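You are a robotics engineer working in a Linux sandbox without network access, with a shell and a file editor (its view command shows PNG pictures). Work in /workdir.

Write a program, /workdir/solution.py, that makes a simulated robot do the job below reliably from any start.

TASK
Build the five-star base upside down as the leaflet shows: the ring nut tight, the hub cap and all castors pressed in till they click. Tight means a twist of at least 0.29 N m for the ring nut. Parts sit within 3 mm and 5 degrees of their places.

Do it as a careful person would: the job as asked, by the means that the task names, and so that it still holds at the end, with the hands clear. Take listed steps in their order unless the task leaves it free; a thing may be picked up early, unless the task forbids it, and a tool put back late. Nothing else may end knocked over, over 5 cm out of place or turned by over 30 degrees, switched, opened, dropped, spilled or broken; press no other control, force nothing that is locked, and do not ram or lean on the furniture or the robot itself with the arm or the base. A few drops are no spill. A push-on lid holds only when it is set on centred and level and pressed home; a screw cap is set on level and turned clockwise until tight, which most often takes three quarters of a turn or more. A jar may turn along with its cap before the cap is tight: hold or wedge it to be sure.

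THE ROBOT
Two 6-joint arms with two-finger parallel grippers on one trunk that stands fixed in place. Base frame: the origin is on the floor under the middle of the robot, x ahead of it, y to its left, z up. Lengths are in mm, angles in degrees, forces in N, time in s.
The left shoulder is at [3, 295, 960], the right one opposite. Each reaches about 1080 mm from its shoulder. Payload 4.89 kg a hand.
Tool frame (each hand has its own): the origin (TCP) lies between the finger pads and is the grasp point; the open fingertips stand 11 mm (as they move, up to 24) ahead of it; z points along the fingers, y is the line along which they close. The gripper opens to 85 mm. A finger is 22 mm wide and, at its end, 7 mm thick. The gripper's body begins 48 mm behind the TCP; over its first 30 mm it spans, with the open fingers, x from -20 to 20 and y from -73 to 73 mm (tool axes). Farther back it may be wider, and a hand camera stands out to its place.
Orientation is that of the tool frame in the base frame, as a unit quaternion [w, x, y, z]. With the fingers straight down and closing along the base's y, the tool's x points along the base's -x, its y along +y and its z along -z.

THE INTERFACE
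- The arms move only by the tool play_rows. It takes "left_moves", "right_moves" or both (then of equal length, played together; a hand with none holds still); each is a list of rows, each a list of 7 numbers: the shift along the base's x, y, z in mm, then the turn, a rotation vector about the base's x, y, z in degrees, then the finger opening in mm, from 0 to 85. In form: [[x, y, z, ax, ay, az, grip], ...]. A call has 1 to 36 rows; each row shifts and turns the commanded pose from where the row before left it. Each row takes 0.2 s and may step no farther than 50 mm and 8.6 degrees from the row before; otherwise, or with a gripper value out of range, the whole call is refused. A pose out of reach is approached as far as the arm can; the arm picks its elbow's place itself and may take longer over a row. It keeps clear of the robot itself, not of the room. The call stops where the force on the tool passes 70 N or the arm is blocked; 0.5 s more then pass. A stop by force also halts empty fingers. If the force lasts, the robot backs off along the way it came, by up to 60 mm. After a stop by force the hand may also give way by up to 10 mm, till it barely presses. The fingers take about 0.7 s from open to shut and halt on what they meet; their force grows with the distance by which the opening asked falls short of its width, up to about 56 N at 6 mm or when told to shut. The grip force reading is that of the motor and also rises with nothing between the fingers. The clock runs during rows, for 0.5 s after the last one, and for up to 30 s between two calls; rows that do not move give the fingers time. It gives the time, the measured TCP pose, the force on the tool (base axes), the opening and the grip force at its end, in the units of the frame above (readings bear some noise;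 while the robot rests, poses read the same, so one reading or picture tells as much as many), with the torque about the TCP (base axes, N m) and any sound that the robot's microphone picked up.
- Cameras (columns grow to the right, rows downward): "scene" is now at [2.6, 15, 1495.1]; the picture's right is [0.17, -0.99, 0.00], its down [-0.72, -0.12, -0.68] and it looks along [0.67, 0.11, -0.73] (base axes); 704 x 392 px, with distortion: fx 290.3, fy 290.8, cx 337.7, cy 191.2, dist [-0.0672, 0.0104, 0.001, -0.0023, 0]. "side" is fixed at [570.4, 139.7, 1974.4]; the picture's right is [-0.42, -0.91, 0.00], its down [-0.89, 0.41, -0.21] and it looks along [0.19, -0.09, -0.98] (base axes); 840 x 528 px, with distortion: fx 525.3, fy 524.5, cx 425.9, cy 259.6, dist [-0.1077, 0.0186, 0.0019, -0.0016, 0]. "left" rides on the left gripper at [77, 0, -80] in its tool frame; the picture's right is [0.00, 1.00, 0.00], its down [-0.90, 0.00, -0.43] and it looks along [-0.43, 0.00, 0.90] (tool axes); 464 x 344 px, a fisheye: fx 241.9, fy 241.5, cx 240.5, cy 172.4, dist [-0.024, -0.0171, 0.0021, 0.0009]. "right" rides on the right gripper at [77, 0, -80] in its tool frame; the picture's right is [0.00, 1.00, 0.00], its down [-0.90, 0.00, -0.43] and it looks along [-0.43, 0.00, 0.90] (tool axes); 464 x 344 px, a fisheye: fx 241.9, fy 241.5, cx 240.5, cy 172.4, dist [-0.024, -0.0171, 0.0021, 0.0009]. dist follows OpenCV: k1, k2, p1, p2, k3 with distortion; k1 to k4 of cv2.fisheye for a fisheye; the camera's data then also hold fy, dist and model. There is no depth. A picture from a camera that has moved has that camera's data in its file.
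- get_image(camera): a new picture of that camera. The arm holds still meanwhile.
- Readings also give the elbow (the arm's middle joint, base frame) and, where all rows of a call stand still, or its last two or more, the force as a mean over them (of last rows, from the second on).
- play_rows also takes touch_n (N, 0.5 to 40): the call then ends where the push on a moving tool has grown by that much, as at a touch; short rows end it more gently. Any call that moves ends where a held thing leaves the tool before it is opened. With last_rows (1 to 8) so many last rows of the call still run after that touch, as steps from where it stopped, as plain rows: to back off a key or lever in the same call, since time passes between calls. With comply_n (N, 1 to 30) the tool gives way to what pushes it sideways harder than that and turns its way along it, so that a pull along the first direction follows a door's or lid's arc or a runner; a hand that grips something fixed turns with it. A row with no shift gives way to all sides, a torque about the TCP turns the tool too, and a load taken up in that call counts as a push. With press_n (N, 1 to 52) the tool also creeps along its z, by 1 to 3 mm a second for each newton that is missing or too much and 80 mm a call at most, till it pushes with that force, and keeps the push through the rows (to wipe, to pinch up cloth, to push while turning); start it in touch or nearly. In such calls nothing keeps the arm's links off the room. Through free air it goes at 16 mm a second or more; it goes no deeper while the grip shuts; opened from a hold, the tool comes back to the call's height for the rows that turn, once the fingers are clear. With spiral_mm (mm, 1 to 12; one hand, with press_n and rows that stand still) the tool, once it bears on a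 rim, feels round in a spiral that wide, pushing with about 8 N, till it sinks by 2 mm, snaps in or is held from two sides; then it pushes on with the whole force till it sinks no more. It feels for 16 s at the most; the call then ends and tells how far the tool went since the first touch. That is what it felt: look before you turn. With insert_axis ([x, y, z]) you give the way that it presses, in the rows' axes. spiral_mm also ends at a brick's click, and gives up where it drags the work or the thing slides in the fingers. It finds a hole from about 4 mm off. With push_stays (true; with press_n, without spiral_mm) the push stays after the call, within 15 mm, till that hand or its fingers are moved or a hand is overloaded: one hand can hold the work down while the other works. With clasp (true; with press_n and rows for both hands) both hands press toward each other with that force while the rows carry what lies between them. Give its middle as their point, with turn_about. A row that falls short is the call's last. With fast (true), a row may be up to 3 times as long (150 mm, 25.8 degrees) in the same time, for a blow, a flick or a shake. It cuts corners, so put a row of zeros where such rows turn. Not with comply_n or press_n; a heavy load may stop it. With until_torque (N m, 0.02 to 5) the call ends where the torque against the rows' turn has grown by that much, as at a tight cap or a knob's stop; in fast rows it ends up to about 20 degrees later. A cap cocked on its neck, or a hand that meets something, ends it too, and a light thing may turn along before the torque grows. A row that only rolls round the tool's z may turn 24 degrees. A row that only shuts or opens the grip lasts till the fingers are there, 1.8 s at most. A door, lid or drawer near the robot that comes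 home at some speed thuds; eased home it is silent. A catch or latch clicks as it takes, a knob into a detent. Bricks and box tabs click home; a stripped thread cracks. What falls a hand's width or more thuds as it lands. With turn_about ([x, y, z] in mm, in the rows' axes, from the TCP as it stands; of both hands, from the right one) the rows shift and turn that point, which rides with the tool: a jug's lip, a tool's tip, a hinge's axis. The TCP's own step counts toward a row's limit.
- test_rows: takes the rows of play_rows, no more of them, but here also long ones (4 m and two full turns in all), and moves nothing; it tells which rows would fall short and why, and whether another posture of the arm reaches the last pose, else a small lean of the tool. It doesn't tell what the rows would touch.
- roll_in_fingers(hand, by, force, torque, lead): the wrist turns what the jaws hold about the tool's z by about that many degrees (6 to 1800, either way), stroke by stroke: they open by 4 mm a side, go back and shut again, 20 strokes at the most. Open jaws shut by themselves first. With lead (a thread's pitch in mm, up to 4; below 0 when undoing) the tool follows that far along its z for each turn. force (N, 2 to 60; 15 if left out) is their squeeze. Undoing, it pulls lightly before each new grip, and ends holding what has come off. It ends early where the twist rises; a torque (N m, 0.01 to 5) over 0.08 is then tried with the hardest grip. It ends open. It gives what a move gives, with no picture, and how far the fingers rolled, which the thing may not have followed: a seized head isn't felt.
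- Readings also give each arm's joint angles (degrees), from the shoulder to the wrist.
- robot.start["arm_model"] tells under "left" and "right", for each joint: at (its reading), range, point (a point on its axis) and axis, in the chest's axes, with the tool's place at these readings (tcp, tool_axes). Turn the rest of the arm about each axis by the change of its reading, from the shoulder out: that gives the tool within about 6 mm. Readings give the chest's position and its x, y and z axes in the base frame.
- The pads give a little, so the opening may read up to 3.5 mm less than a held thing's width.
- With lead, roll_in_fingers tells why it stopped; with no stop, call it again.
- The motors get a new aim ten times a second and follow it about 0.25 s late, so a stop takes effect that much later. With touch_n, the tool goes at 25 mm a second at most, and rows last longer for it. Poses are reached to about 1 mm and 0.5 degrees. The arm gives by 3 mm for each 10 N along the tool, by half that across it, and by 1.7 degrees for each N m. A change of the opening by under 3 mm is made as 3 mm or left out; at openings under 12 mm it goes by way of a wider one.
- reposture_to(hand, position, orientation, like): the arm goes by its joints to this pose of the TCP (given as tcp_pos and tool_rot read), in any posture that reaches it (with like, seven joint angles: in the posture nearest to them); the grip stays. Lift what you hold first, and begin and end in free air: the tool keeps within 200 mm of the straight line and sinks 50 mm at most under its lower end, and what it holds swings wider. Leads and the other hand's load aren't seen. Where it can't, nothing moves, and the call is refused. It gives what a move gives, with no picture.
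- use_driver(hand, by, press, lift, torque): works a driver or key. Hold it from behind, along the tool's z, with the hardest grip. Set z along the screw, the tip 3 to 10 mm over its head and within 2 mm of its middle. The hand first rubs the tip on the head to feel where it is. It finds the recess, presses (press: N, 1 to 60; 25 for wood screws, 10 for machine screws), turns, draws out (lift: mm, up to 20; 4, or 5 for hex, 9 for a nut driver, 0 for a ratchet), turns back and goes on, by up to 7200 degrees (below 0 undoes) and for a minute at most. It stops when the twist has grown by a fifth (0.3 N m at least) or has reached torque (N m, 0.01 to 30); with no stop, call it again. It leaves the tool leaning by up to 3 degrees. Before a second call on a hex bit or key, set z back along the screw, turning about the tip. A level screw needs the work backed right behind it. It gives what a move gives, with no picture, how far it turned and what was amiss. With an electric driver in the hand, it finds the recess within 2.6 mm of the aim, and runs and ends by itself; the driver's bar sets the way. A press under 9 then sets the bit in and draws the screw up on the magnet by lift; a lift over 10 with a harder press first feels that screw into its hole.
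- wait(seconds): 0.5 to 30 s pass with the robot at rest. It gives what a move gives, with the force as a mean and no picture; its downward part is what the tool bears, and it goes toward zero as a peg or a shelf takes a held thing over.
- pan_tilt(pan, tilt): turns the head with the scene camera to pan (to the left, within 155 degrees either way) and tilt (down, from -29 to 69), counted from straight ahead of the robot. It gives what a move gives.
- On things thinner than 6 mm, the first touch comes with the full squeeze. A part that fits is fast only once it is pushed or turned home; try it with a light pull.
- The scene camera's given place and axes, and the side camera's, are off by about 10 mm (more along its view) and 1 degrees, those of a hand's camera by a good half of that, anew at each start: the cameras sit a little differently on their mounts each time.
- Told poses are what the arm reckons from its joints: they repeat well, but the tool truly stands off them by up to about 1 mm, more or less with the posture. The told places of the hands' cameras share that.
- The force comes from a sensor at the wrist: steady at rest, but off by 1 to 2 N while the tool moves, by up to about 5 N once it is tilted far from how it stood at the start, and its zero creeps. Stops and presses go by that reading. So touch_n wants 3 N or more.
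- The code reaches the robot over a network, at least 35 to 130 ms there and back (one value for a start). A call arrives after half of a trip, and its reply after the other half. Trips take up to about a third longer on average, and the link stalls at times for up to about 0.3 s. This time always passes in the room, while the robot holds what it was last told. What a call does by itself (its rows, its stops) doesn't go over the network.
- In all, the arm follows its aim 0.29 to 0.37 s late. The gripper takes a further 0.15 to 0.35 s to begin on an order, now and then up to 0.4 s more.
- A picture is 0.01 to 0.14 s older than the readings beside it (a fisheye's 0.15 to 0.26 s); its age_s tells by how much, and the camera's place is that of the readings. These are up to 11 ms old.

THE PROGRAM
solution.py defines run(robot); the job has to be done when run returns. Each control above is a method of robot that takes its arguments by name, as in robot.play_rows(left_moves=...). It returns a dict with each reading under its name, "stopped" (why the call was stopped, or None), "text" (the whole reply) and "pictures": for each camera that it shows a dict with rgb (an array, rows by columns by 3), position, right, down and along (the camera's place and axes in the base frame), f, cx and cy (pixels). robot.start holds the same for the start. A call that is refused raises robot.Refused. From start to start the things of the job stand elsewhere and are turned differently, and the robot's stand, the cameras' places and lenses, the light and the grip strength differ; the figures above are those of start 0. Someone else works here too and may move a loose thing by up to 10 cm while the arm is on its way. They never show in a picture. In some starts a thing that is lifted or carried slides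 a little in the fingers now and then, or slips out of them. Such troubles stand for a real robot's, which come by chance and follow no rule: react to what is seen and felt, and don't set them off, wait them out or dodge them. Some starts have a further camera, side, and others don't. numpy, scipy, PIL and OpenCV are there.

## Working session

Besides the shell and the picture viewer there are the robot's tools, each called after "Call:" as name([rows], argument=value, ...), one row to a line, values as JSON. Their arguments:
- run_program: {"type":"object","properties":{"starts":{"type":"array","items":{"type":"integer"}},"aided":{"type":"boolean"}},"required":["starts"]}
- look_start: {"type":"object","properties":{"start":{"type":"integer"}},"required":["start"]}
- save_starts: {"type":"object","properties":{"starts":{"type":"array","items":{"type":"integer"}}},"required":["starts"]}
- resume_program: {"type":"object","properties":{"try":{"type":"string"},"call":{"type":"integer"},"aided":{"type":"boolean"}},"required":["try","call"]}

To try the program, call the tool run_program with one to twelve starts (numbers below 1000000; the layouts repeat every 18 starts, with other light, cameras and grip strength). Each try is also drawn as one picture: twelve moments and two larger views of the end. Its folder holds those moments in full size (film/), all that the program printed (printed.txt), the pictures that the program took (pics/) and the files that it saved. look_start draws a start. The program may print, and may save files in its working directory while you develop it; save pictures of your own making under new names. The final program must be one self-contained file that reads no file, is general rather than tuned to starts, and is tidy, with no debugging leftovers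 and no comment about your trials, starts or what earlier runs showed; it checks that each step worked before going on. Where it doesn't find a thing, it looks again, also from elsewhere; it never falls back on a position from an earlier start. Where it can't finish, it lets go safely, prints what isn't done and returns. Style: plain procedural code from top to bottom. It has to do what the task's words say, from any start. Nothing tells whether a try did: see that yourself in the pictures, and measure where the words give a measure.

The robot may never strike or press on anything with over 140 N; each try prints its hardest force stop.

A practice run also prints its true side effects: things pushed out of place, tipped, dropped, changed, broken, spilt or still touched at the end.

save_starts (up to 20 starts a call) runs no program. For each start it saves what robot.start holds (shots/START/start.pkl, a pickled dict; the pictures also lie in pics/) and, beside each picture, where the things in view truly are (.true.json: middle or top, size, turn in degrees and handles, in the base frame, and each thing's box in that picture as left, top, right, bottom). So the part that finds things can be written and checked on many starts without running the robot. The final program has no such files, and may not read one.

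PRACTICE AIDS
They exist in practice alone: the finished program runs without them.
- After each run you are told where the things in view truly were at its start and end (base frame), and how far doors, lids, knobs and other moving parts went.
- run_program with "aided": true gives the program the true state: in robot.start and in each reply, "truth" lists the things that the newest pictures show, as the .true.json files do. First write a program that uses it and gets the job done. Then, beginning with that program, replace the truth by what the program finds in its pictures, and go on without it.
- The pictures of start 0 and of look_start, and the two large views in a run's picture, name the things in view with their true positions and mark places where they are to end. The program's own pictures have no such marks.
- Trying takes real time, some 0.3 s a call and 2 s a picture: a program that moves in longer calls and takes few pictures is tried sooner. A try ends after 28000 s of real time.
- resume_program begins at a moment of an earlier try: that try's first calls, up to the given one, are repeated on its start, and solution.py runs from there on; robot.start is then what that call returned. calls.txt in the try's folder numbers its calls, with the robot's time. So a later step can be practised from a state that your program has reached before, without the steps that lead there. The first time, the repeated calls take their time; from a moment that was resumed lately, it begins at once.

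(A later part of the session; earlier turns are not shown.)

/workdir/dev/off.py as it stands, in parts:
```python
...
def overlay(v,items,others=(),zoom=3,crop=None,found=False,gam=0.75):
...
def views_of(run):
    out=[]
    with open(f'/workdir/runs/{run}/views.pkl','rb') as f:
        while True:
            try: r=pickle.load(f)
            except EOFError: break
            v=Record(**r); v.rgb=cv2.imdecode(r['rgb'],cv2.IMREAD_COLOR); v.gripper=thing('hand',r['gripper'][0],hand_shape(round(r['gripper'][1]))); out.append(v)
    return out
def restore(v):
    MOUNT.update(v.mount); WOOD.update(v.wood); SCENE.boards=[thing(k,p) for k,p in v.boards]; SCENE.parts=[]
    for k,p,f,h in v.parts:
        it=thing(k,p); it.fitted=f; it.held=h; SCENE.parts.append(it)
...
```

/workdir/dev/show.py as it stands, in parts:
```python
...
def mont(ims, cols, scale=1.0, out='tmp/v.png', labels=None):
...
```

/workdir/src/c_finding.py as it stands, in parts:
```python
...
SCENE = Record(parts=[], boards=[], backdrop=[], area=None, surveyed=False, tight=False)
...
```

```bash
cd /workdir; for s in 16; do echo ==== $s; grep -v '^ *[0-9.]*    \. ' runs/011_start$s/log.txt | grep -v '   view ' | cut -c1-210; done
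```

```text
==== 16
  34.9 calibrated right 4 0.83 hub [874.  182.3 776.7] z[0. 0. 1.] yaw 30.2 [-1.5 -6.6 -8.5] [-0.1 -0.2  0.1]
  51.0 calibrated left 4 0.88 hub [873.6 183.5 776.7] z[-0. -0.  1.] yaw 30.6 [  3.3  -1.5 -10.5] [ 0.6  0.4 -0. ]
  51.0    search 0 0.87 plate [948.  690.5 757.9] z[ 0. -0.  1.] yaw -0.0
  51.0    search 0 0.81 leg [737.1 607.9 763.9] z[0. 0. 1.] yaw -0.1
  51.0    search 0 0.86 leg [736.9 669.9 763.9] z[ 0. -0.  1.] yaw -0.0
  51.0    search 0 0.88 leg [737.4 545.9 763.9] z[-0.  0.  1.] yaw -0.0
  51.0    search 0 0.86 leg [736.8 731.9 763.9] z[0. 0. 1.] yaw 0.0
  51.0    search 0 0.81 leg [737.8 483.5 763.9] z[ 0. -0.  1.] yaw 0.2
  51.0    search 0 0.62 castor [ 803.6 -194.8  770. ] z[ 1.   -0.02  0.01] yaw -91.2
  51.0    search 0 0.71 castor [ 869.3 -260.3  808.1] z[-0.02  0.52  0.85] yaw 90.3
  51.0    search 0 0.59 castor [ 645.1 -433.8  760.4] z[-0.31 -0.95 -0.04] yaw 162.3
  51.0    search 0 0.67 castor [938.7 -88.2 761.3] z[ 0.98 -0.18  0.  ] yaw -100.6
  51.0    search 0 0.62 castor [ 682.2 -171.1  770. ] z[0.39 0.92 0.01] yaw -22.7
  51.0    search 0 0.89 nut [948.4 573.3 757.9] z[0. 0. 1.] yaw 2.8
  51.0    search 0 0.79 bush [ 652.7 -247.3  762.6] z[-0. -0.  1.] yaw -0.1
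  51.0    search 0 0.79 bush [ 826.6 -312.7  762.6] z[-0. -0.  1.] yaw -0.0
  51.0    search 0 0.84 bush [ 635.1 -300.3  753.6] z[-0. -0.  1.] yaw -0.2
  51.0    search 0 0.86 bush [741.6 -80.7 753.6] z[-0.  0.  1.] yaw 2.4
  51.0    search 0 0.72 bush [662.  -70.7 753.6] z[-0. -0.  1.] yaw 0.5
  51.0    search 0 0.84 cap [826.7 396.3 750.5] z[ 0. -0.  1.] yaw -0.5
  51.0 stock {'hub': 1, 'plate': 1, 'leg': 5, 'castor': 5, 'nut': 1, 'bush': 5, 'cap': 1}
  51.0 choice left 0.0 True 110 hub [873.6 183.5 776.7] z[-0. -0.  1.] yaw 30.6
  80.0 inspect 0.84 hub [873.5 183.4 776.7] z[-0. -0.  1.] yaw 30.4 moved [-0.1 -0.1 -0. ] [-0.   0.1 -0.1]
  80.0 choice left 0.0 True 110 hub [873.5 183.4 776.7] z[-0. -0.  1.] yaw 30.4
  99.2 inspect 0.85 hub [784.8 185.6 776.7] z[-0. -0.  1.] yaw 26.2 moved [ 0.   0.1 -0. ] [ 0.  -0.  -0.2]
  99.2 choice left 0.0 True 0 leg [737.8 483.5 763.9] z[ 0. -0.  1.] yaw 0.2
 106.2 inspect 0.86 leg [738.2 483.4 763.9] z[ 0. -0.  1.] yaw 0.2 moved [ 0.4 -0.1 -0. ] [-0.  0.  0.]
 106.2 choice left 0.0 True 0 leg [738.2 483.4 763.9] z[ 0. -0.  1.] yaw 0.2
 117.0 hold 0.83 moved [-0.7  1.3  0.4] [0.2 0.  0.1] [83. 72. 76. 82. 36. 77. 39. 38. 38. 35. 37. 27.]
 117.0 base 0.81 moved [-0.1 -0.3  0. ] [-0.   0.   0.1]
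 117.0 carrier 0.81 moved [-0. -0.  0.] [-0.  0.  0.]
 123.0 left -0.7 [-0.1  0. ]
 127.4 base 0.78 moved [-0. -0.  0.] [ 0. -0. -0.]
 127.4 confirm 0.9 moved [-0.2  0.2 -0.5] [-0.   0.  -0.1]
 127.4 choice left 0.1 True 0 leg [737.4 545.9 763.9] z[-0.  0.  1.] yaw -0.0
 134.3 inspect 0.86 leg [738.3 545.6 763.9] z[ 0. -0.  1.] yaw 0.2 moved [ 0.9 -0.8  0. ] [0.  0.  0.3]
 134.3 choice left 0.1 True 0 leg [738.3 545.6 763.9] z[ 0. -0.  1.] yaw 0.2
 146.3 hold 0.93 moved [0.3 0.1 0.5] [-0.1 -0.   0.2] [93. 89. 86. 92. 42. 88. 62. 44. 63. 34. 36. 27.]
 146.3 base 0.85 moved [-0.3  0.1  0. ] [0.  0.  0.2]
 146.3 carrier 0.68 moved [-0.1 -0.1  0. ] [ 0.   0.  -0.1]
 152.4 left -0.4 [0.5 0.1]
 156.9 base 0.9 moved [ 0.1  0.  -0. ] [-0.  0. -0.]
 156.9 confirm 0.98 moved [ 0.5  0.5 -0.6] [ 0.1  0.1 -0.1]
 156.9 choice left 0.3 True 0 leg [737.1 607.9 763.9] z[0. 0. 1.] yaw -0.1
 164.0 inspect 0.88 leg [738.1 607.7 763.9] z[ 0. -0.  1.] yaw 0.2 moved [ 1.  -0.7 -0. ] [0.  0.  0.3]
 164.0 choice left 0.3 True 0 leg [738.1 607.7 763.9] z[ 0. -0.  1.] yaw 0.2
 176.2 hold 0.83 moved [-1.2  0.4 -0. ] [ 0.  -0.   0.2] [83. 74. 75. 81. 43. 76. 47. 46. 43. 43. 39. 24.]
 176.2 base 0.87 moved [ 0.6  0.4 -0. ] [-0.   0.  -0.1]
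 176.2 carrier 0.71 moved [0.1 0.1 0. ] [-0.  0.  0.]
 182.2 left -0.3 [ 0.3 -0.3]
 186.8 base 0.89 moved [-0.  -0.3 -0. ] [-0.   0.   0.1]
 186.8 confirm 0.86 moved [ 0.2 -0.1 -0.7] [-0.   0.  -0.4]
 186.8 choice left 0.4 True 0 leg [736.9 669.9 763.9] z[ 0. -0.  1.] yaw -0.0
 193.0 inspect 0.88 leg [738.1 669.6 763.9] z[ 0. -0.  1.] yaw 0.2 moved [ 1.2 -0.8 -0. ] [-0.   0.   0.3]
 193.0 choice left 0.4 True 0 leg [738.1 669.6 763.9] z[ 0. -0.  1.] yaw 0.2
 205.7 hold 0.91 moved [-0.5 -0.6  0.6] [-0.1  0.1  0.1] [91. 87. 81. 91. 43. 87. 50. 45. 58. 43. 41. 32.]
 205.7 base 0.85 moved [-0.4  0.1 -0. ] [0. 0. 0.]
 205.7 carrier 0.69 moved [-0.   0.1  0. ] [0.  0.  0.1]
 211.8 left -0.7 [ 0.2 -0.1]
 216.3 base 0.9 moved [-0.2  0.2  0. ] [ 0. -0. -0.]
 216.3 confirm 0.98 moved [ 0.2 -0.1 -0.6] [ 0.1 -0.  -0. ]
 216.3 choice left 6.7 True 7 leg [736.8 731.9 763.9] z[0. 0. 1.] yaw 0.0
 224.1 inspect 0.88 leg [738.2 731.7 763.9] z[0. 0. 1.] yaw 0.2 moved [ 1.4 -0.4 -0. ] [-0.  -0.   0.2]
 224.1 choice left 6.7 True 7 leg [738.2 731.7 763.9] z[0. 0. 1.] yaw 0.2
 238.4 hold 0.8 moved [ 0.5 -0.4  1. ] [0.  0.2 0.3] [80. 69. 77. 79. 75. 46. 57. 37. 42. 31. 32. 27.]
 238.4 base 0.89 moved [ 0.3  0.4 -0. ] [ 0.  -0.  -0.1]
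 238.4 carrier 0 moved [0. 0. 0.] [0. 0. 0.]
 244.6 left -0.6 [ 0.2 -0.2]
 249.2 base 0.83 moved [-0.2  0.  -0. ] [ 0. -0. -0.]
 249.2 confirm 0.94 moved [ 0.3  0.  -0.4] [-0.2 -0.1  0.2]
 249.2 choice left 1.4 True 1 plate [948.  690.5 757.9] z[ 0. -0.  1.] yaw -0.0
 255.7 inspect 0.88 plate [949.5 689.8 757.9] z[ 0. -0.  1.] yaw -0.1 moved [ 1.5 -0.7 -0. ] [ 0.   0.  -0.1]
 255.7 choice left 1.4 True 1 plate [949.5 689.8 757.9] z[ 0. -0.  1.] yaw -0.1
 267.2 hold 0.79 moved [-0.4  0.7 -0.1] [-0.1  0.1  0. ] [79. 27. 30. 57. 34. 32. 13. 13. 26. 11.  2. 20.]
 267.2 base 0.91 moved [ 0.4 -0.7 -0. ] [0.  0.  0.1]
 267.2 carrier 0.8 moved [-0.1  0.1  0. ] [-0. -0.  0.]
 274.8 left 0.6 [-0.1 -0.1]
 278.9 base 0.89 moved [-0.2  0.2 -0. ] [-0.  0. -0.]
 278.9 confirm 0.91 moved [-0.3 -0.2  0.1] [-0. -0.  0.]
 278.9 choice left 0.6 True 0 nut [948.4 573.3 757.9] z[0. 0. 1.] yaw 2.8
 285.0 inspect 0.87 nut [949.2 572.5 757.9] z[0. 0. 1.] yaw 1.9 moved [ 0.8 -0.8 -0. ] [-0.  0. -1.]
 285.0 choice left 0.6 True 0 nut [949.2 572.5 757.9] z[0. 0. 1.] yaw 1.9
 295.5 hold 0.7 moved [ 0.1 -0.1  0.1] [ 0.   0.2 -0. ] [70. 49. 39. 67. 17. 46. 29. 15. 38. 32.  7. 15.]
 295.5 base 0.9 moved [-0.3 -0.1 -0. ] [ 0.  -0.   0.1]
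 295.5 carrier 0.89 moved [ 0.  -0.1  0. ] [ 0. -0.  0.]
 301.0 left -0.0 [ 0.3 -0.4]
 304.9 base 0.9 moved [ 0.1  0.1 -0. ] [-0.   0.  -0.1]
 304.9 confirm 0.85 moved [ 0.  -0.4 -0.3] [-0.  0. -0.]
 309.7 base 0.87 moved [-0.   0.2 -0. ] [-0.  0.  0.]
 309.7 leg 0.92 moved [-0.5  0.7  0. ] [ 0.   0.  -0.1]
 309.7 leg 0.85 moved [0.4 0.3 0. ] [ 0. -0.  0.]
 309.7 leg 0.85 moved [ 0.4  0.3 -0. ] [-0.  -0.   0.1]
 309.7 leg 0.85 moved [-1.3 -0.5 -0. ] [-0.   0.  -0.3]
 309.7 leg 0.85 moved [ 0.1 -0.5 -0. ] [-0.   0.  -0.4]
 329.4 stroke 0 -0.03
 351.2 stroke 1 0.03
 373.0 stroke 2 0.02
 407.9 stroke 3 0.66
 407.9 choice left 0.0 True 0 cap [826.7 396.3 750.5] z[ 0. -0.  1.] yaw -0.5
 413.0 inspect 0.9 cap [827.1 396.  750.5] z[0. 0. 1.] yaw 2.0 moved [ 0.4 -0.2  0. ] [-0.   0.   2.5]
 413.0 choice left 0.0 True 0 cap [827.1 396.  750.5] z[0. 0. 1.] yaw 2.0
 422.4 hold 0.76 moved [0.2 0.2 0.2] [0.  0.4 0. ] [76. 59. 23. 71.  2. 63. 10. -0. 45.  8. -6.  9.]
 422.4 base 0.89 moved [ 0.4 -0.6 -0. ] [ 0.  -0.  -2.9]
 422.4 carrier 0.85 moved [-0.2 -0.   0. ] [-0. -0.  0.]
 427.0 left 1.8 [-0. -0.]
 433.5 base 0.91 moved [ 0.3  0.  -0. ] [ 0. -0.  0.]
 433.5 confirm 0.81 moved [-0.8  0.1 -0.1] [-0. -0.  0.]
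 433.5 choice right 0.0 True 0 bush [741.6 -80.7 753.6] z[-0.  0.  1.] yaw 2.4
 443.6 inspect 0.81 bush [741.7 -80.6 753.6] z[-0.  0.  1.] yaw 0.6 moved [ 0.1  0.1 -0. ] [-0.  -0.  -1.8]
 443.6 choice right 0.0 True 0 bush [741.7 -80.6 753.6] z[-0.  0.  1.] yaw 0.6
 453.4 hold 0.77 moved [ 0.  -0.   0.1] [ 0.  -0.1  0. ] [77. 50. 48. 75. 30. 63. 27. 30. 63. 28.  3. 22.]
 453.4 base 0.78 moved [-0.8 -2.3 -0. ] [-0.  -0.  -0.3]
 453.4 carrier 0.89 moved [-0.1  0.1 -0. ] [-0.  0.  0.]
 458.7 left 4.8 [0.4 0.2]
 462.6 base 0.82 moved [ 0.2  0.5 -0. ] [-0.   0.   0.1]
 462.6 confirm 0.95 moved [-0.5 -0.4 -0.1] [ 0. -0. -0.]
 462.6 choice left 0.0 True 0 bush [662.  -70.7 753.6] z[-0. -0.  1.] yaw 0.5
 474.1 inspect 0.88 bush [663.  -69.5 753.6] z[-0.  0.  1.] yaw 0.9 moved [1.  1.2 0. ] [-0.  -0.   0.4]
 474.1 choice left 0.0 True 0 bush [663.  -69.5 753.6] z[-0.  0.  1.] yaw 0.9
 485.3 hold 0.85 moved [0.1 0.2 0.1] [ 0.  -0.2  0. ] [85. 55. 56. 80. 23. 71. 32. 22. 67. 30.  7. 34.]
 485.3 base 0.81 moved [ 1.   2.1 -0. ] [-0.   0.   0.2]
 485.3 carrier 0.87 moved [ 0.1  0.1 -0. ] [0. 0. 0.]
 490.4 left 4.9 [0.2 0. ]
 495.1 base 0.81 moved [ 0.3  0.3 -0. ] [-0.   0.  -0.1]
 495.1 confirm 0.92 moved [ 0.  0. -0.] [-0.  0. -0.]
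 495.1 choice right 0.0 True 0 bush [ 635.1 -300.3  753.6] z[-0. -0.  1.] yaw -0.2
 503.9 inspect 0.86 bush [ 635.2 -300.3  753.6] z[-0. -0.  1.] yaw -0.4 moved [ 0.2 -0.1 -0. ] [-0.  -0.  -0.2]
 503.9 choice right 0.0 True 0 bush [ 635.2 -300.3  753.6] z[-0. -0.  1.] yaw -0.4
 513.6 hold 0.82 moved [-1.9 -0.5  2.6] [-0.1  0.1  0. ] [82. 56. 53. 82. 24. 69. 24. 22. 71. 22.  7. 15.]
 513.6 base 0.66 moved [-1.  -2.4  0. ] [ 0.   0.  -0.3]
 513.6 carrier 0.78 moved [ 0.3 -0.4  0. ] [ 0.  -0.  -0.1]
 535.8 left 2.1 [ 0.3 -1. ]
 540.4 base 0.82 moved [-0.8 -0.3  0. ] [0.  0.  0.4]
 540.4 confirm 0.94 moved [-0.1 -0.   0. ] [ 0. -0. -0.]
 540.4 choice left 0.8 True 1 bush [ 652.7 -247.3  762.6] z[-0. -0.  1.] yaw -0.1
 551.4 inspect 0.86 bush [ 653.9 -246.3  762.6] z[-0.  0.  1.] yaw -0.2 moved [ 1.2  0.9 -0. ] [-0.  -0.  -0.1]
 551.4 choice left 0.8 True 1 bush [ 653.9 -246.3  762.6] z[-0.  0.  1.] yaw -0.2
 563.8 hold 0.78 moved [ 0.4 -0.1  0.1] [-0.  -0.1  0. ] [78. 52. 43. 77. 18. 64. 24. 14. 60. 11.  9.  9.]
 563.8 base 0.88 moved [ 2.2  0.8 -0. ] [-0.   0.   0.4]
 563.8 carrier 0.88 moved [ 0. -0.  0.] [-0.  0.  0.]
 574.1 left 4.1 [-3.   3.6]
 580.4 base 0.85 moved [-0.7  0.5 -0. ] [-0.   0.   0.7]
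 580.4 confirm 0.98 moved [-0.5  0.1 -0.1] [-0. -0.  0.]
 580.4 choice right 2.0 True 4 bush [ 826.6 -312.7  762.6] z[-0. -0.  1.] yaw -0.0
 590.4 inspect 0.83 bush [ 827.5 -312.3  762.6] z[-0.  0.  1.] yaw 0.1 moved [ 0.9  0.3 -0. ] [-0.  -0.   0.2]
 590.4 choice right 2.0 True 4 bush [ 827.5 -312.3  762.6] z[-0.  0.  1.] yaw 0.1
 602.4 hold 0.48 moved [1.6 0.2 0.3] [ 0.  -0.4  0. ] [48. 36. -1. 41. 35. -2. 30. 12. -3. 21.  6.  1.]
 602.4 base 0.84 moved [-0.6  0.6  0. ] [ 0.  -0.  -0.5]
 602.4 carrier 0.98 moved [-0.  -0.3  0. ] [-0.   0.   0.1]
 624.8 left 5.1 [ 0.8 -1.8]
 630.0 base 0.84 moved [ 1.2 -3.   0. ] [-0. -0. -0.]
 630.0 confirm 0.93 moved [0.1 0.2 0. ] [-0.  0.  0.]
 630.0 choice right 0.8 True 4 castor [ 869.3 -260.3  808.1] z[-0.02  0.52  0.85] yaw 90.3
 637.8 inspect 0.75 castor [ 870.  -260.2  807.9] z[-0.02  0.33  0.94] yaw 90.5 moved [ 0.7  0.  -0.2] [12.3  0.4  0.1]
 637.8 choice right 0.4 True 2 castor [ 870.  -260.2  807.9] z[-0.02  0.33  0.94] yaw 90.5
 651.1 hold 0.54 moved [-0.9 -0.4 -0.3] [ 0.   0.1 -0.2] [54. 44. 49. 30. 23. 40. 24. 18. 25. 15. 15. 18.]
 651.1 base 0.68 moved [-0.  2.  0.] [0.  0.  0.3]
 651.1 carrier 0.12 moved [-0.2  0.  -0. ] [-0. -0. -0.]
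 656.1 left 5.9 [-0.7 -0.4]
 666.4 hold 0.39 moved [-3.2  0.1 -0.9] [ 0.1 -7.2  0.1] [28. 15. 39. 15. 13. 17. 10.  6. 18.  4.  8.  8.]
 666.4 base 0.69 moved [-0.2 -0.   0. ] [ 0.   0.  -0.1]
 666.4 carrier 0.05 moved [-0.1 -0.2 -0. ] [0. 0. 0.]
 671.9 left -5.7 [-0.  -0.4]
 675.2 hold 0.47 moved [ 0.3 -0.4 -0.1] [-0.1 -0.   0. ] [47. 38. 41. 27. 22. 31. 22. 14. 16. 18. 11. 14.]
 675.2 base 0.68 moved [-0.6 -1.8 -0. ] [-0.  -0.  -0.7]
 675.2 carrier 0.0 moved [0. 0. 0.] [0. 0. 0.]
 680.6 left -4.9 [ 0.6 -0.2]
 683.8 hold 0.46 moved [-0.1  0.1 -0.3] [ 0.  -0.1  0.1] [46. 39. 39. 26. 21. 30. 21. 16. 17. 19. 10. 13.]
 683.8 base 0.66 moved [-0.1 -0.7 -0. ] [-0.  -0.  -0.4]
 683.8 carrier 0.0 moved [ 0. -0.  0.] [0. 0. 0.]
 689.3 left -4.9 [-0.6  0.3]
 690.8 MISHAP the castor didn't go into its place
 692.5 base 0.61 moved [-0.4 -0.4  0. ] [0.  0.  0.4]
 733.3 base 0.81 moved [ 1.1  1.2 -0. ] [ 0.  -0.   0.2]
 733.3    check 0.28 castor [808.7  -5.6 766. ] z[-0.81  0.58 -0.12] yaw 20.1
 733.3    check 0.65 castor [941.  -87.  758.6] z[ 0.98 -0.18 -0.02] yaw -100.4
 733.3    check 0.57 castor [ 803.6 -194.8  769.1] z[ 1.   -0.03 -0.  ] yaw -91.6
 733.3    check 0.61 castor [ 682.7 -170.7  769.5] z[0.4  0.92 0.03] yaw -23.7
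 733.3    check 0.55 castor [ 644.8 -434.3  759. ] z[-0.29 -0.96 -0.06] yaw 163.3
 733.3    search 0 0.29 castor [810.9  -7.6 760.4] z[0.19 0.98 0.  ] yaw 168.9
 733.3    search 0 0.27 castor [808.3  -5.6 766.5] z[-0.82  0.56 -0.11] yaw 21.4
 733.3    search 0 0.13 castor [899.4 762.1 806.6] z[-0.02 -0.09  1.  ] yaw 84.8
 733.3    search 0 0.08 castor [1081.   744.7  796.3] z[-0.04 -0.05  1.  ] yaw 83.0
 733.3    search 0 0.04 castor [1085.   337.5  796.3] z[-0.07 -0.06  1.  ] yaw 34.6
 733.3    search 0 0.07 castor [1087.9   34.9  798.5] z[-0.09 -0.11  0.99] yaw 38.2
 733.3    search 0 0.13 castor [1084.9  767.2  799.9] z[0.04 0.01 1.  ] yaw 97.7
 733.3 stock {'hub': 1, 'plate': 1, 'leg': 5, 'castor': 4, 'nut': 1, 'bush': 5, 'cap': 1}
 795.7    search 0 0.26 castor [806.3  -6.6 764.2] z[-0.6   0.8  -0.07] yaw -74.6
 795.7    search 0 0.28 castor [809.   -5.2 766.4] z[-0.8   0.59 -0.02] yaw -110.1
 795.7    search 0 0.28 castor [808.6  -5.6 766.2] z[-0.81  0.57 -0.12] yaw 18.9
 795.7    search 0 0.08 castor [1077.4  741.1  797.6] z[-0.07  0.03  1.  ] yaw 119.1
 795.7    search 0 0.07 castor [1087.9   34.9  798.5] z[-0.09 -0.11  0.99] yaw 38.2
 795.7    search 0 0.09 castor [1086.3  767.5  800.3] z[-0.   -0.04  1.  ] yaw 85.5
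 795.7    search 0 0.06 castor [1086.   342.6  798.8] z[-0.08  0.05  1.  ] yaw -33.1
 795.7 stock {'hub': 1, 'plate': 1, 'leg': 5, 'castor': 4, 'nut': 1, 'bush': 5, 'cap': 1}
 795.7    seat 0.02 castor [552.6 208.7 765.5] z[-0.46  0.89 -0.07] yaw -109.1
 795.7    seat 0.0 castor [661.5 -22.2 763.7] z[-0.66 -0.21  0.72] yaw 28.3
 795.7    seat 0.01 castor [944.7  25.7 758. ] z[ 0.8  -0.6  -0.04] yaw 53.2
 795.7    seat 0.0 castor [965.7 273.8 794.1] z[ 0.08 -0.08  0.99] yaw 28.1
 795.7    seat 0.01 castor [745.4 407.4 769.1] z[-0.65  0.33  0.69] yaw -23.5
 795.7    search 33 0.39 castor [780.3 208.5 767.7] z[ 0.93 -0.02 -0.38] yaw -154.4
 795.7    search 33 0.41 castor [782.3 147.7 767.6] z[-0.73  0.11 -0.68] yaw 0.1
 795.7    search 33 0.69 castor [807.8  -7.4 772.3] z[0.16 0.68 0.72] yaw -156.0
 795.7 choice left 1.1 True 1 castor [807.8  -7.4 772.3] z[0.16 0.68 0.72] yaw -156.0
 835.1 inspect 0.77 castor [808.9  -6.6 771.5] z[0.14 0.67 0.73] yaw -155.6 moved [ 1.1  0.8 -0.7] [ 0.6 -1.2  0.3]
 835.1 choice right 2.0 True 3 castor [808.9  -6.6 771.5] z[0.14 0.67 0.73] yaw -155.6
 846.3 MISHAP the fingers met something on their way down
 879.9 base 0.75 moved [-0.1  0.5 -0.1] [ 0.  0. -0.]
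 879.9    check 0.66 castor [938.7 -88.1 760.9] z[ 0.98 -0.19 -0.02] yaw -100.7
 879.9    check 0.63 castor [ 803.7 -194.3  770.5] z[ 1.   -0.03  0.01] yaw -91.6
 879.9    check 0.6 castor [ 682.8 -171.2  769.3] z[0.38 0.92 0.01] yaw -22.5
 879.9    check 0.6 castor [ 645.3 -433.8  760.8] z[-0.3  -0.95 -0.04] yaw 162.5
 879.9    check 0.44 castor [796.4   8.  761.8] z[-0.43 -0.9   0.08] yaw -25.5
 879.9 stock {'hub': 1, 'plate': 1, 'leg': 5, 'castor': 5, 'nut': 1, 'bush': 5, 'cap': 1}
 879.9 choice right 4.3 True 14 castor [ 645.3 -433.8  760.8] z[-0.3  -0.95 -0.04] yaw 162.5
 898.8 inspect 0.65 castor [ 646.1 -434.2  760.2] z[-0.31 -0.95 -0.  ] yaw 161.9 moved [ 0.8 -0.4 -0.6] [-2.2  0.7 -0.5]
 898.8 choice right 10.4 False 106 castor [ 646.1 -434.2  760.2] z[-0.31 -0.95 -0.  ] yaw 161.9
 919.0 choice left 4.1 True 14 castor [646.6 121.5 762. ] z[0.5  0.87 0.  ] yaw -29.7
 931.2 inspect 0.67 castor [644.4 124.9 760.3] z[0.5  0.86 0.01] yaw -30.1 moved [-2.2  3.5 -1.7] [-0.  -0.8 -0.5]
 931.2 choice left 4.1 True 14 castor [644.4 124.9 760.3] z[0.5  0.86 0.01] yaw -30.1
 945.8 hold 0.25 moved [-0.9  2.2 -0.1] [ 0.2 -7.1  0.4] [15. 11. 25. 14. 10.  6. 10.  8.  5.  7.  2.  4.]
 945.8 MISHAP the castor has turned in the fingers
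 947.7 base 0.94 moved [ 1.8 -0.4  0. ] [-0.  0.  0.]
 985.3 base 0.79 moved [-1.4 -0.4 -0. ] [ 0. -0. -0.]
 985.3    check 0.63 castor [940.5 -87.1 759.6] z[ 0.98 -0.18 -0.  ] yaw -100.1
 985.3    check 0.57 castor [ 803.8 -194.9  768.9] z[ 1.   -0.03 -0.01] yaw -91.7
 985.3    check 0.61 castor [ 682.7 -170.9  769.3] z[0.4  0.92 0.02] yaw -23.4
 985.3    check 0.68 castor [664.7 321.8 760. ] z[ 1.   -0.05 -0.  ] yaw -92.8
 985.3    check 0.71 castor [795.6  11.5 760.8] z[-0.02  1.   -0.  ] yaw -178.6
 985.3 stock {'hub': 1, 'plate': 1, 'leg': 5, 'castor': 5, 'nut': 1, 'bush': 5, 'cap': 1}
 985.3 choice left 4.0 True 14 castor [664.7 321.8 760. ] z[ 1.   -0.05 -0.  ] yaw -92.8
1003.2 inspect 0.71 castor [664.6 322.  760.6] z[ 1.   -0.06  0.  ] yaw -93.2 moved [-0.1  0.2  0.6] [-0.3 -0.1 -0.4]
1003.2 choice left 4.0 True 14 castor [664.6 322.  760.6] z[ 1.   -0.06  0.  ] yaw -93.2
1016.7 hold 0.43 moved [-0.2  2.5  0.2] [ 0.2 -0.1  0.5] [43. 23. 36. 15. 21.  8. 10.  6.  5.  2.  2.  2.]
1016.7 base 0.94 moved [ 2.4 -1.1  0. ] [ 0.  -0.   0.3]
1016.7 carrier 0.93 moved [ 0.   0.1 -0. ] [-0. -0.  0.]
1026.4 left 4.2 [0.4 0. ]
1033.5 base 0.77 moved [-0.9  1.7  0. ] [ 0.  -0.  -0.3]
1033.5 confirm 0.79 moved [0.7 0.2 0.4] [-0.4  0.2  0.9]
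1033.5 choice left 4.4 True 15 castor [795.6  11.5 760.8] z[-0.02  1.   -0.  ] yaw -178.6
1040.7 inspect 0.7 castor [796.4  12.7 760. ] z[-0.01  1.    0.01] yaw -179.2 moved [ 0.7  1.2 -0.8] [ 0.8  0.4 -0.6]
1040.7 choice right 10.2 False 43 castor [796.4  12.7 760. ] z[-0.01  1.    0.01] yaw -179.2
1063.6 choice left 4.0 True 15 castor [648.3 122.  762. ] z[0.86 0.5  0.  ] yaw 120.1
1075.2 inspect 0.74 castor [650.4 118.8 759.9] z[0.85 0.52 0.  ] yaw 121.5 moved [ 2.1 -3.2 -2.1] [0.6 0.3 1.3]
1075.2 choice right 10.0 False 43 castor [650.4 118.8 759.9] z[0.85 0.52 0.  ] yaw 121.5
1095.9 choice left 4.0 True 15 castor [647.9 122.5 762. ] z[ 0.87  0.5  -0.  ] yaw 120.0
1107.5 inspect 0.74 castor [649.8 119.7 760.2] z[0.86 0.51 0.  ] yaw 120.9 moved [ 1.9 -2.7 -1.8] [0.7 0.3 0.9]
1107.5 choice right 10.1 False 43 castor [649.8 119.7 760.2] z[0.86 0.51 0.  ] yaw 120.9
1128.2 choice left 4.0 True 15 castor [648.4 121.7 762. ] z[0.87 0.5  0.  ] yaw 119.9
1139.9 inspect 0.73 castor [649.9 119.5 760.6] z[0.86 0.51 0.  ] yaw 120.3 moved [ 1.5 -2.2 -1.4] [0.8 0.2 0.4]
1139.9 choice left 6.7 True 15 castor [649.9 119.5 760.6] z[0.86 0.51 0.  ] yaw 120.3
1153.8 hold 0.58 moved [ 0.9 -2.4  0.3] [-0.3 -0.2 -0.5] [58. 20. 38. 50. 34. 10. 12.  5. 10.  6.  4.  3.]
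1153.8 base 0.84 moved [-2.2  0.3 -0. ] [0.  0.  0.4]
1153.8 carrier 0.94 moved [-0.4  0.1 -0. ] [0. 0. 0.]
1174.3 left 14.4 [ 2.2 -4.5]
1184.5 hold 0.18 moved [-1.1  0.1  0.1] [ 0. -7.  0.] [12.  5. 18.  6.  5.  3.  7.  3.  1.  5.  5.  2.]
1184.5 MISHAP the castor has turned in the fingers
1186.5 base 0.87 moved [0.6 0.1 0. ] [ 0.   0.  -0.1]
1223.3 base 0.75 moved [ 0.   0.  -0.1] [ 0.  -0.  -0.3]
1223.3    check 0.6 castor [940.8 -87.2 759.2] z[ 0.99 -0.15 -0.01] yaw -98.9
1223.3    check 0.66 castor [ 803.3 -195.6  769.9] z[ 1.   -0.05 -0.02] yaw -92.6
1223.3    check 0.64 castor [ 682.5 -171.6  769.9] z[ 0.38  0.92 -0.01] yaw -22.5
1223.3    check 0.64 castor [648.  317.6 760.1] z[ 1.    0.03 -0.01] yaw 91.9
1223.3 stock {'hub': 1, 'plate': 1, 'leg': 5, 'castor': 5, 'nut': 1, 'bush': 5, 'cap': 1}
1223.3 choice left 10.0 False 43 castor [648.  317.6 760.1] z[ 1.    0.03 -0.01] yaw 91.9
1242.0 inspect 0.73 castor [648.2 318.  760.3] z[1.   0.04 0.01] yaw 92.2 moved [0.2 0.4 0.2] [-0.2 -0.8  0.2]
1242.0 choice left 4.0 True 15 castor [648.2 318.  760.3] z[1.   0.04 0.01] yaw 92.2
1255.5 hold 0.47 moved [-0.1 -2.2  0.1] [-0.3  0.1 -0.4] [47. 27. 33. 12. 34. 10.  7.  6.  6.  9.  2.  4.]
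1255.5 base 0.8 moved [-0.3  0.1 -0. ] [0.  0.  0.4]
1255.5 carrier 0.85 moved [0.5 0.6 0. ] [0. 0. 0.]
1265.2 left 4.4 [0.9 1.3]
1272.2 base 0.82 moved [-0.5  0.5  0. ] [ 0.  0. -0.]
1272.2 confirm 0.78 moved [ 0.3 -0.5  0.5] [ 0.3 -0.1 -0.3]
1272.2 choice right 11.0 False 107 castor [940.8 -87.2 759.2] z[ 0.99 -0.15 -0.01] yaw -98.9
1286.7 inspect 0.71 castor [940.  -87.5 760.8] z[ 0.98 -0.18  0.  ] yaw -100.5 moved [-0.8 -0.3  1.6] [-2.3 -0.3 -1.6]
1286.7 choice right 11.1 False 107 castor [940.  -87.5 760.8] z[ 0.98 -0.18  0.  ] yaw -100.5
1304.1 choice left 4.1 True 14 castor [648.2 121.8 762. ] z[ 0.5   0.87 -0.  ] yaw -30.0
1315.0 inspect 0.69 castor [645.9 124.9 760.4] z[0.51 0.86 0.  ] yaw -30.8 moved [-2.3  3.1 -1.6] [-0.2 -0.8 -0.7]
1315.0 choice left 4.1 True 14 castor [645.9 124.9 760.4] z[0.51 0.86 0.  ] yaw -30.8
1329.1 hold 0.22 moved [-0.9  2.1 -0.1] [ 0.2 -7.2  0.4] [14. 11. 22.  9. 12.  7.  8.  2.  9.  5.  3.  0.]
1329.1 MISHAP the castor has turned in the fingers
1331.1 base 0.92 moved [ 1.3 -0.7  0. ] [-0.  -0.  -0.2]
1368.5 base 0.76 moved [-0.6 -0.2 -0. ] [ 0.  -0.  -0.3]
1368.5    check 0.76 castor [662.1 321.4 759.9] z[ 1.   -0.02  0.  ] yaw -91.4
1368.5    check 0.63 castor [ 803.5 -194.1  770.3] z[ 1.   -0.01  0.  ] yaw -90.7
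1368.5    check 0.6 castor [ 682.7 -171.1  769.5] z[0.38 0.93 0.01] yaw -22.3
1368.5 stock {'hub': 1, 'plate': 1, 'leg': 5, 'castor': 5, 'nut': 1, 'bush': 5, 'cap': 1}
1368.5 choice left 10.0 False 106 castor [662.1 321.4 759.9] z[ 1.   -0.02  0.  ] yaw -91.4
1385.6 inspect 0.74 castor [663.1 321.5 760.8] z[ 1.   -0.03  0.  ] yaw -91.6 moved [0.9 0.1 0.9] [-0.  -0.1 -0.2]
1385.6 choice left 4.0 True 14 castor [663.1 321.5 760.8] z[ 1.   -0.03  0.  ] yaw -91.6
1399.2 hold 0.3 moved [0.3 1.9 0. ] [ 0.3 -0.1  0.3] [30. 14. 25. 14. 16. 11.  8.  5. 11.  5.  6. -0.]
1399.2 MISHAP the castor has turned in the fingers
1401.1 base 0.92 moved [0.7 0.2 0. ] [ 0.  -0.   0.3]
1438.6 base 0.8 moved [-0.8 -0.4 -0. ] [ 0.  -0.  -0.3]
1438.6    check 0.68 castor [664.2 320.6 760.3] z[ 1.   -0.02 -0.  ] yaw -91.4
1438.6    check 0.6 castor [ 803.8 -194.9  768.9] z[ 1.   -0.03 -0.01] yaw -91.5
1438.6    check 0.62 castor [ 682.7 -171.2  769.2] z[0.37 0.93 0.01] yaw -21.7
1438.6 stock {'hub': 1, 'plate': 1, 'leg': 5, 'castor': 5, 'nut': 1, 'bush': 5, 'cap': 1}
1438.6 choice left 4.0 True 14 castor [664.2 320.6 760.3] z[ 1.   -0.02 -0.  ] yaw -91.4
1452.6 inspect 0.74 castor [664.5 320.7 760.7] z[ 1.   -0.03  0.01] yaw -91.8 moved [0.3 0.2 0.4] [-0.5 -0.6 -0.5]
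1452.6 choice left 4.0 True 14 castor [664.5 320.7 760.7] z[ 1.   -0.03  0.01] yaw -91.8
1466.4 hold 0.29 moved [0.4 1.8 0.1] [ 0.3 -0.1  0.3] [29. 17. 28. 28. 22.  8.  7.  4.  8.  3.  3. -1.]
1466.4 MISHAP the castor has turned in the fingers
1466.4 Traceback (most recent call last):
  File "solution.py", line 1603, in persist
    step()
    ~~~~^^
  File "solution.py", line 1616, in <lambda>
    if not persist(kind, lambda: len(parts(kind, True)) == COUNTS[kind], lambda: advance(kind)):
                                                                                 ~~~~~~~^^^^^^
  File "solution.py", line 1515, in advance
    return install(hand, choice.target)
  File "solution.py", line 1439, in install
    check_hold(hand, view)
    ~~~~~~~~~~^^^^^^^^^^^^
  File "solution.py", line 1403, in check_hold
    raise RuntimeError(f"the {item.kind} has turned in the fingers")
RuntimeError: the castor has turned in the fingers

During handling of the above exception, another exception occurred:

Traceback (most recent call last):
  File "solution.py", line 1674, in run
    try: plain_run(robot)
         ~~~~~~~~~^^^^^^^
  File "solution.py", line 1644, in run
    undone = build()
  File "solution.py", line 1616, in build
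    if not persist(kind, lambda: len(parts(kind, True)) == COUNTS[kind], lambda: advance(kind)):
           ~~~~~~~^^^^^^^^^^^^^^^^^^^^^^^^^^^^^^^^^^^^^^^^^^^^^^^^^^^^^^^^^^^^^^^^^^^^^^^^^^^^^
  File "solution.py", line 1606, in persist
    trace_mishap(mishap)  #DBG
    ~~~~~~~~~~~~^^^^^^^^
  File "solution.py", line 1671, in trace_mishap
    if DEBUG.mishaps > 6 or DEBUG.t > 1900: raise KeyError("debug abort")
                                            ^^^^^^^^^^^^^^^^^^^^^^^^^^^^^
KeyError: 'debug abort'

1466.4 end True hub [786.  182.5 776.3] z[ 0. -0.  1.] yaw 24.0
1466.4 end True plate [785.8 182.3 778.4] z[ 0. -0.  1.] yaw -6.0
1466.4 end True leg [875.6  82.8 754.2] z[ 0. -0.  1.] yaw -48.1
1466.4 end True leg [719.4  66.  754.2] z[ 0. -0.  1.] yaw -120.1
1466.4 end True leg [654.8 210.8 754.8] z[ 0. -0.  1.] yaw 168.1
1466.4 end True leg [908.2 236.3 754.7] z[ 0. -0.  1.] yaw 23.6
1466.4 end True leg [773.  316.1 755. ] z[ 0. -0.  1.] yaw 95.6
1466.4 end False castor [944.4  30.9 854.1] z[ 0.   -0.01  1.  ] yaw -108.4
1466.4 end False castor [ 803.8 -194.9  768.9] z[ 1.   -0.03 -0.01] yaw -91.5
1466.4 end False castor [ 682.7 -171.2  769.2] z[0.37 0.93 0.01] yaw -21.7
1466.4 end True castor [997.  293.8 810.9] z[ 0. -0.  1.] yaw -96.0
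1466.4 end True nut [786.  182.4 796. ] z[ 0. -0.  1.] yaw 24.0
1466.4 end True bush [562.2 229.7 763.2] z[ 0. -0.  1.] yaw 48.1
1466.4 end True bush [671.8 -15.  762.3] z[ 0. -0.  1.] yaw 29.9
1466.4 end True bush [938.6  12.8 762.2] z[ 0. -0.  1.] yaw -123.1
1466.4 end True bush [993.9 274.2 763.1] z[ 0. -0.  1.] yaw -6.4
1466.4 end True bush [763.8 409.8 763.7] z[ 0. -0.  1.] yaw 5.6
1466.4 end True cap [785.8 182.4 812.9] z[ 0. -0.  1.] yaw -6.0
1466.4 end True castor [662.4 -32.8 810.1] z[ 0. -0.  1.] yaw 59.8
```

```bash
cd /workdir; awk '$1>=628 && $1<=735' runs/011_start16/log.txt | cut -c1-200
```

```text
 630.0    . r 6 [910.4  -1.2 824.7] lean 25 roll -138 F [-3.  -0.4  0.2] Mz -0.07 w 85.2  
 630.0    view 73 right
 630.0 base 0.84 moved [ 1.2 -3.   0. ] [-0. -0. -0.]
 630.0 confirm 0.93 moved [0.1 0.2 0. ] [-0.  0.  0.]
 630.0 choice right 0.8 True 4 castor [ 869.3 -260.3  808.1] z[-0.02  0.52  0.85] yaw 90.3
 635.6    . r 12 [ 870.3 -261.1  885.8] lean 0 roll -47 F [-0.1  0.4  0. ] Mz 0.0 w 85.2  
 635.6    view 74 right
 637.8    . r 7 [ 869.6 -266.1  877. ] lean 0 roll -91 F [-0.6  0.   0.2] Mz 0.0 w 85.2  
 637.8    view 75 right
 637.8 inspect 0.75 castor [ 870.  -260.2  807.9] z[-0.02  0.33  0.94] yaw 90.5 moved [ 0.7  0.  -0.2] [12.3  0.4  0.1]
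 637.8 choice right 0.4 True 2 castor [ 870.  -260.2  807.9] z[-0.02  0.33  0.94] yaw 90.5
 641.1    . r 6 [ 870.  -259.5  859.1] lean 4 roll -92 F [-0.5 -0.1  0.2] Mz 0.0 w 55.2  
 643.8    . r 10 touch_=5 [ 870.2 -260.2  815.7] lean 4 roll -92 F [-0.2  0.2  0.3] Mz 0.01 w 55.2  
 646.0    . r 1 [ 869.5 -260.1  815.8] lean 4 roll -92 F [-1.4 -0.1  0.6] Mz 0.03 w 43.2  
 651.1    . r 22 [693.8  -5.7 862.1] lean 15 roll 6 F [ 1.7  0.5 -0.9] Mz -0.02 w 43.2  
 651.1    view 76 right
 651.1 hold 0.54 moved [-0.9 -0.4 -0.3] [ 0.   0.1 -0.2] [54. 44. 49. 30. 23. 40. 24. 18. 25. 15. 15. 18.]
 651.1 base 0.68 moved [-0.  2.  0.] [0.  0.  0.3]
 651.1 carrier 0.12 moved [-0.2  0.  -0. ] [-0. -0. -0.]
 653.3    . r 5 [692.7  -4.5 847.7] lean 15 roll 7 F [ 1.3  0.8 -0.7] Mz -0.01 w 43.2  
 656.1    . r 13 touch_=5 [692.   -5.  824.3] lean 15 roll 7 F [0.9 0.1 1. ] Mz -0.01 w 43.2 the force on the tool changed by as much 
 656.1 left 5.9 [-0.7 -0.4]
 657.9    . r 5 press_=25 [694.1  -4.5 821.4] lean 16 roll 7 F [ 3.4  1.3 20.4] Mz 0.02 w 43.2  
 659.6    . r 5 press_=40 [693.6  -4.2 810. ] lean 15 roll 7 F [-3.1 -3.2 38. ] Mz 0.04 w 43.2  
 661.3    . r 5 press_=52 [694.4  -3.8 808.7] lean 15 roll 7 F [-6.1 -3.1 49.2] Mz 0.01 w 43.2  
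 663.0    . r 5 press_=52 [694.9  -3.7 807.3] lean 15 roll 7 F [-3.8 -2.5 49.2] Mz 0.0 w 43.2  
 664.5    . r 4 [692.7  -4.8 830.1] lean 15 roll 7 F [ 1.4  0.5 -1. ] Mz -0.04 w 43.2  
 666.4    . r 6 [692.5  -5.  862.3] lean 15 roll 7 F [ 1.4  0.1 -0.9] Mz -0.04 w 43.2  
 666.4    view 77 right
 666.4 hold 0.39 moved [-3.2  0.1 -0.9] [ 0.1 -7.2  0.1] [28. 15. 39. 15. 13. 17. 10.  6. 18.  4.  8.  8.]
 666.4 base 0.69 moved [-0.2 -0.   0. ] [ 0.   0.  -0.1]
 666.4 carrier 0.05 moved [-0.1 -0.2 -0. ] [0. 0. 0.]
 668.6    . r 5 [689.8  -5.3 847.8] lean 22 roll 7 F [ 2.3  1.1 -0.5] Mz 0.0 w 43.2  
 671.9    . r 13 touch_=5 [689.9  -6.3 812.9] lean 23 roll 6 F [ 2.2  0.8 -0.6] Mz -0.01 w 43.2  
 671.9 left -5.7 [-0.  -0.4]
 673.4    . r 4 [689.8  -6.2 859.9] lean 23 roll 6 F [ 2.5  1.  -0.9] Mz 0.0 w 43.2  
 675.2    . r 5 [690.6  -5.1 863. ] lean 22 roll 6 F [ 2.6  0.6 -0.9] Mz -0.04 w 43.2  
 675.2    view 78 right
 675.2 hold 0.47 moved [ 0.3 -0.4 -0.1] [-0.1 -0.   0. ] [47. 38. 41. 27. 22. 31. 22. 14. 16. 18. 11. 14.]
 675.2 base 0.68 moved [-0.6 -1.8 -0. ] [-0.  -0.  -0.7]
 675.2 carrier 0.0 moved [0. 0. 0.] [0. 0. 0.]
 677.3    . r 5 [686.7  -6.5 847.8] lean 22 roll 6 F [ 2.1  0.4 -0.6] Mz -0.03 w 43.2  
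 680.6    . r 13 touch_=5 [687.6  -6.2 813.5] lean 23 roll 5 F [2.1 0.8 3.6] Mz -0.01 w 43.2  
 680.6 left -4.9 [ 0.6 -0.2]
 682.1    . r 4 [687.5  -6.2 858.8] lean 22 roll 5 F [ 2.4  0.9 -0.7] Mz -0.02 w 43.2  
 683.8    . r 5 [686.2  -6.1 862.2] lean 22 roll 5 F [ 2.3  0.7 -0.6] Mz -0.02 w 43.2  
 683.8    view 79 right
 683.8 hold 0.46 moved [-0.1  0.1 -0.3] [ 0.  -0.1  0.1] [46. 39. 39. 26. 21. 30. 21. 16. 17. 19. 10. 13.]
 683.8 base 0.66 moved [-0.1 -0.7 -0. ] [-0.  -0.  -0.4]
 683.8 carrier 0.0 moved [ 0. -0.  0.] [0. 0. 0.]
 686.0    . r 5 [686.3  -5.9 847.4] lean 22 roll 5 F [ 2.6  1.2 -0.5] Mz 0.0 w 43.2  
 689.3    . r 13 touch_=5 [684.8  -5.9 813.3] lean 23 roll 5 F [2.3 0.8 1.1] Mz 0.0 w 43.2  
 689.3 left -4.9 [-0.6  0.3]
 690.8    . r 4 [684.5  -5.9 860.1] lean 23 roll 5 F [ 2.4  0.8 -1.1] Mz -0.02 w 43.2  
 690.8 MISHAP the castor didn't go into its place
 692.5    . r 5 [684.7  -5.7 929.9] lean 23 roll 5 F [ 2.3  0.6 -1.1] Mz -0.04 w 43.2  
 692.5    view 80 right
 692.5 base 0.61 moved [-0.4 -0.4  0. ] [0.  0.  0.4]
 696.0    . r 12 [800.3  -5.3 815.1] lean 45 roll -3 F [0.8 1.1 1.3] Mz -0.07 w 43.2  
 698.9    . r 11 touch_=5 [799.9  -4.4 777. ] lean 45 roll -3 F [0.6 0.4 4.8] Mz -0.02 w 43.2  
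 700.2    . r 1 [799.9  -4.6 775.7] lean 45 roll -3 F [1.2 0.5 4.3] Mz -0.01 w 55.2  
 701.1    . r 1 [790.5  10.3 792.8] lean 45 roll -4 F [0.9 0.6 1.6] Mz -0.06 w 55.2  
 705.1    . r 16 [ 559.9 -559.7  999.9] lean 0 roll 31 F [-0.5  0.   0.2] Mz -0.01 w 55.2  
 708.2    . l 12 [728.2 148.9 994.2] lean 0 roll 42 F [1.1 0.8 0.1] Mz 0.0 w 85.2  
 708.2    view 81 left
 710.3    . l 6 [648.6 167.4 957.8] lean 0 roll 41 F [0.9 0.9 0. ] Mz -0.01 w 85.2  
 710.3    view 82 left
 712.4    . l 6 [839.4 167.6 958.1] lean 0 roll 39 F [0.3 0.5 0. ] Mz -0.02 w 85.2  
 712.4    view 83 left
 714.8    . l 8 [839.1 488.5 958. ] lean 0 roll 15 F [0.5 0.4 0.8] Mz -0.02 w 85.2  
 714.8    view 84 left
 716.9    . l 6 [648.8 486.5 957.9] lean 0 roll 10 F [ 0.7 -0.5 -0.3] Mz -0.02 w 85.2  
 716.9    view 85 left
 719.3    . l 8 [ 559.4  640.3 1000.4] lean 0 roll -38 F [-0.1  0.5  0.4] Mz -0.02 w 85.2  
 723.2    . r 16 [694.8 184.1 984.6] lean 12 roll -65 F [-1.9 -0.8 -0.1] Mz -0.03 w 85.2  
 723.2    view 86 right
 726.1    . r 10 [ 648.8 -167.5  958.8] lean 0 roll -41 F [-0.8  0.3 -0.2] Mz -0.01 w 85.2  
 726.1    view 87 right
 728.4    . r 7 [ 838.3 -167.4  957.2] lean 0 roll -39 F [-0.6 -0.3 -0.3] Mz 0.0 w 85.2  
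 728.4    view 88 right
 731.0    . r 9 [791.1  89.1 947.4] lean 12 roll -56 F [-1.7 -0.6  0.5] Mz -0.05 w 85.2  
 731.0    view 89 right
 733.3    . r 7 [648.7 112.5 957.5] lean 0 roll -62 F [0.  0.1 0.1] Mz -0.02 w 85.2  
 733.3    view 90 right
 733.3 base 0.81 moved [ 1.1  1.2 -0. ] [ 0.  -0.   0.2]
 733.3    check 0.28 castor [808.7  -5.6 766. ] z[-0.81  0.58 -0.12] yaw 20.1
 733.3    check 0.65 castor [941.  -87.  758.6] z[ 0.98 -0.18 -0.02] yaw -100.4
 733.3    check 0.57 castor [ 803.6 -194.8  769.1] z[ 1.   -0.03 -0.  ] yaw -91.6
 733.3    check 0.61 castor [ 682.7 -170.7  769.5] z[0.4  0.92 0.03] yaw -23.7
 733.3    check 0.55 castor [ 644.8 -434.3  759. ] z[-0.29 -0.96 -0.06] yaw 163.3
 733.3    search 0 0.29 castor [810.9  -7.6 760.4] z[0.19 0.98 0.  ] yaw 168.9
 733.3    search 0 0.27 castor [808.3  -5.6 766.5] z[-0.82  0.56 -0.11] yaw 21.4
 733.3    search 0 0.13 castor [899.4 762.1 806.6] z[-0.02 -0.09  1.  ] yaw 84.8
 733.3    search 0 0.08 castor [1081.   744.7  796.3] z[-0.04 -0.05  1.  ] yaw 83.0
 733.3    search 0 0.04 castor [1085.   337.5  796.3] z[-0.07 -0.06  1.  ] yaw 34.6
 733.3    search 0 0.07 castor [1087.9   34.9  798.5] z[-0.09 -0.11  0.99] yaw 38.2
 733.3    search 0 0.13 castor [1084.9  767.2  799.9] z[0.04 0.01 1.  ] yaw 97.7
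 733.3 stock {'hub': 1, 'plate': 1, 'leg': 5, 'castor': 4, 'nut': 1, 'bush': 5, 'cap': 1}
```

```bash
cd /workdir; grep -B1 ' hold ' runs/011_start16/log.txt | grep -v '^--' | awk '$1>=640' | cut -c1-150
```

```text
 651.1    view 76 right
 651.1 hold 0.54 moved [-0.9 -0.4 -0.3] [ 0.   0.1 -0.2] [54. 44. 49. 30. 23. 40. 24. 18. 25. 15. 15. 18.]
 666.4    view 77 right
 666.4 hold 0.39 moved [-3.2  0.1 -0.9] [ 0.1 -7.2  0.1] [28. 15. 39. 15. 13. 17. 10.  6. 18.  4.  8.  8.]
 675.2    view 78 right
 675.2 hold 0.47 moved [ 0.3 -0.4 -0.1] [-0.1 -0.   0. ] [47. 38. 41. 27. 22. 31. 22. 14. 16. 18. 11. 14.]
 683.8    view 79 right
 683.8 hold 0.46 moved [-0.1  0.1 -0.3] [ 0.  -0.1  0.1] [46. 39. 39. 26. 21. 30. 21. 16. 17. 19. 10. 13.]
 945.8    view 117 left
 945.8 hold 0.25 moved [-0.9  2.2 -0.1] [ 0.2 -7.1  0.4] [15. 11. 25. 14. 10.  6. 10.  8.  5.  7.  2.  4.]
1016.7    view 131 left
1016.7 hold 0.43 moved [-0.2  2.5  0.2] [ 0.2 -0.1  0.5] [43. 23. 36. 15. 21.  8. 10.  6.  5.  2.  2.  2.]
1153.8    view 141 left
1153.8 hold 0.58 moved [ 0.9 -2.4  0.3] [-0.3 -0.2 -0.5] [58. 20. 38. 50. 34. 10. 12.  5. 10.  6.  4.  3.]
1184.5    view 142 left
1184.5 hold 0.18 moved [-1.1  0.1  0.1] [ 0. -7.  0.] [12.  5. 18.  6.  5.  3.  7.  3.  1.  5.  5.  2.]
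1255.5    view 156 left
1255.5 hold 0.47 moved [-0.1 -2.2  0.1] [-0.3  0.1 -0.4] [47. 27. 33. 12. 34. 10.  7.  6.  6.  9.  2.  4.]
1329.1    view 162 left
1329.1 hold 0.22 moved [-0.9  2.1 -0.1] [ 0.2 -7.2  0.4] [14. 11. 22.  9. 12.  7.  8.  2.  9.  5.  3.  0.]
1399.2    view 176 left
1399.2 hold 0.3 moved [0.3 1.9 0. ] [ 0.3 -0.1  0.3] [30. 14. 25. 14. 16. 11.  8.  5. 11.  5.  6. -0.]
1466.4    view 190 left
1466.4 hold 0.29 moved [0.4 1.8 0.1] [ 0.3 -0.1  0.3] [29. 17. 28. 28. 22.  8.  7.  4.  8.  3.  3. -1.]
```

```bash
cd /workdir; cat > tmp/u1.py <<'E'
exec(open('dev/off.py').read())
run=sys.argv[1]; idx=[int(a) for a in sys.argv[2:]]
V=views_of(run); ims=[]
for i in idx:
    restore(V[i]); ims.append(overlay(V[i],SCENE.parts,zoom=2))
mont(ims,2,labels=idx)
E
python3 tmp/u1.py 011_start16 76 77 117 131
```

```text
(no output)
```

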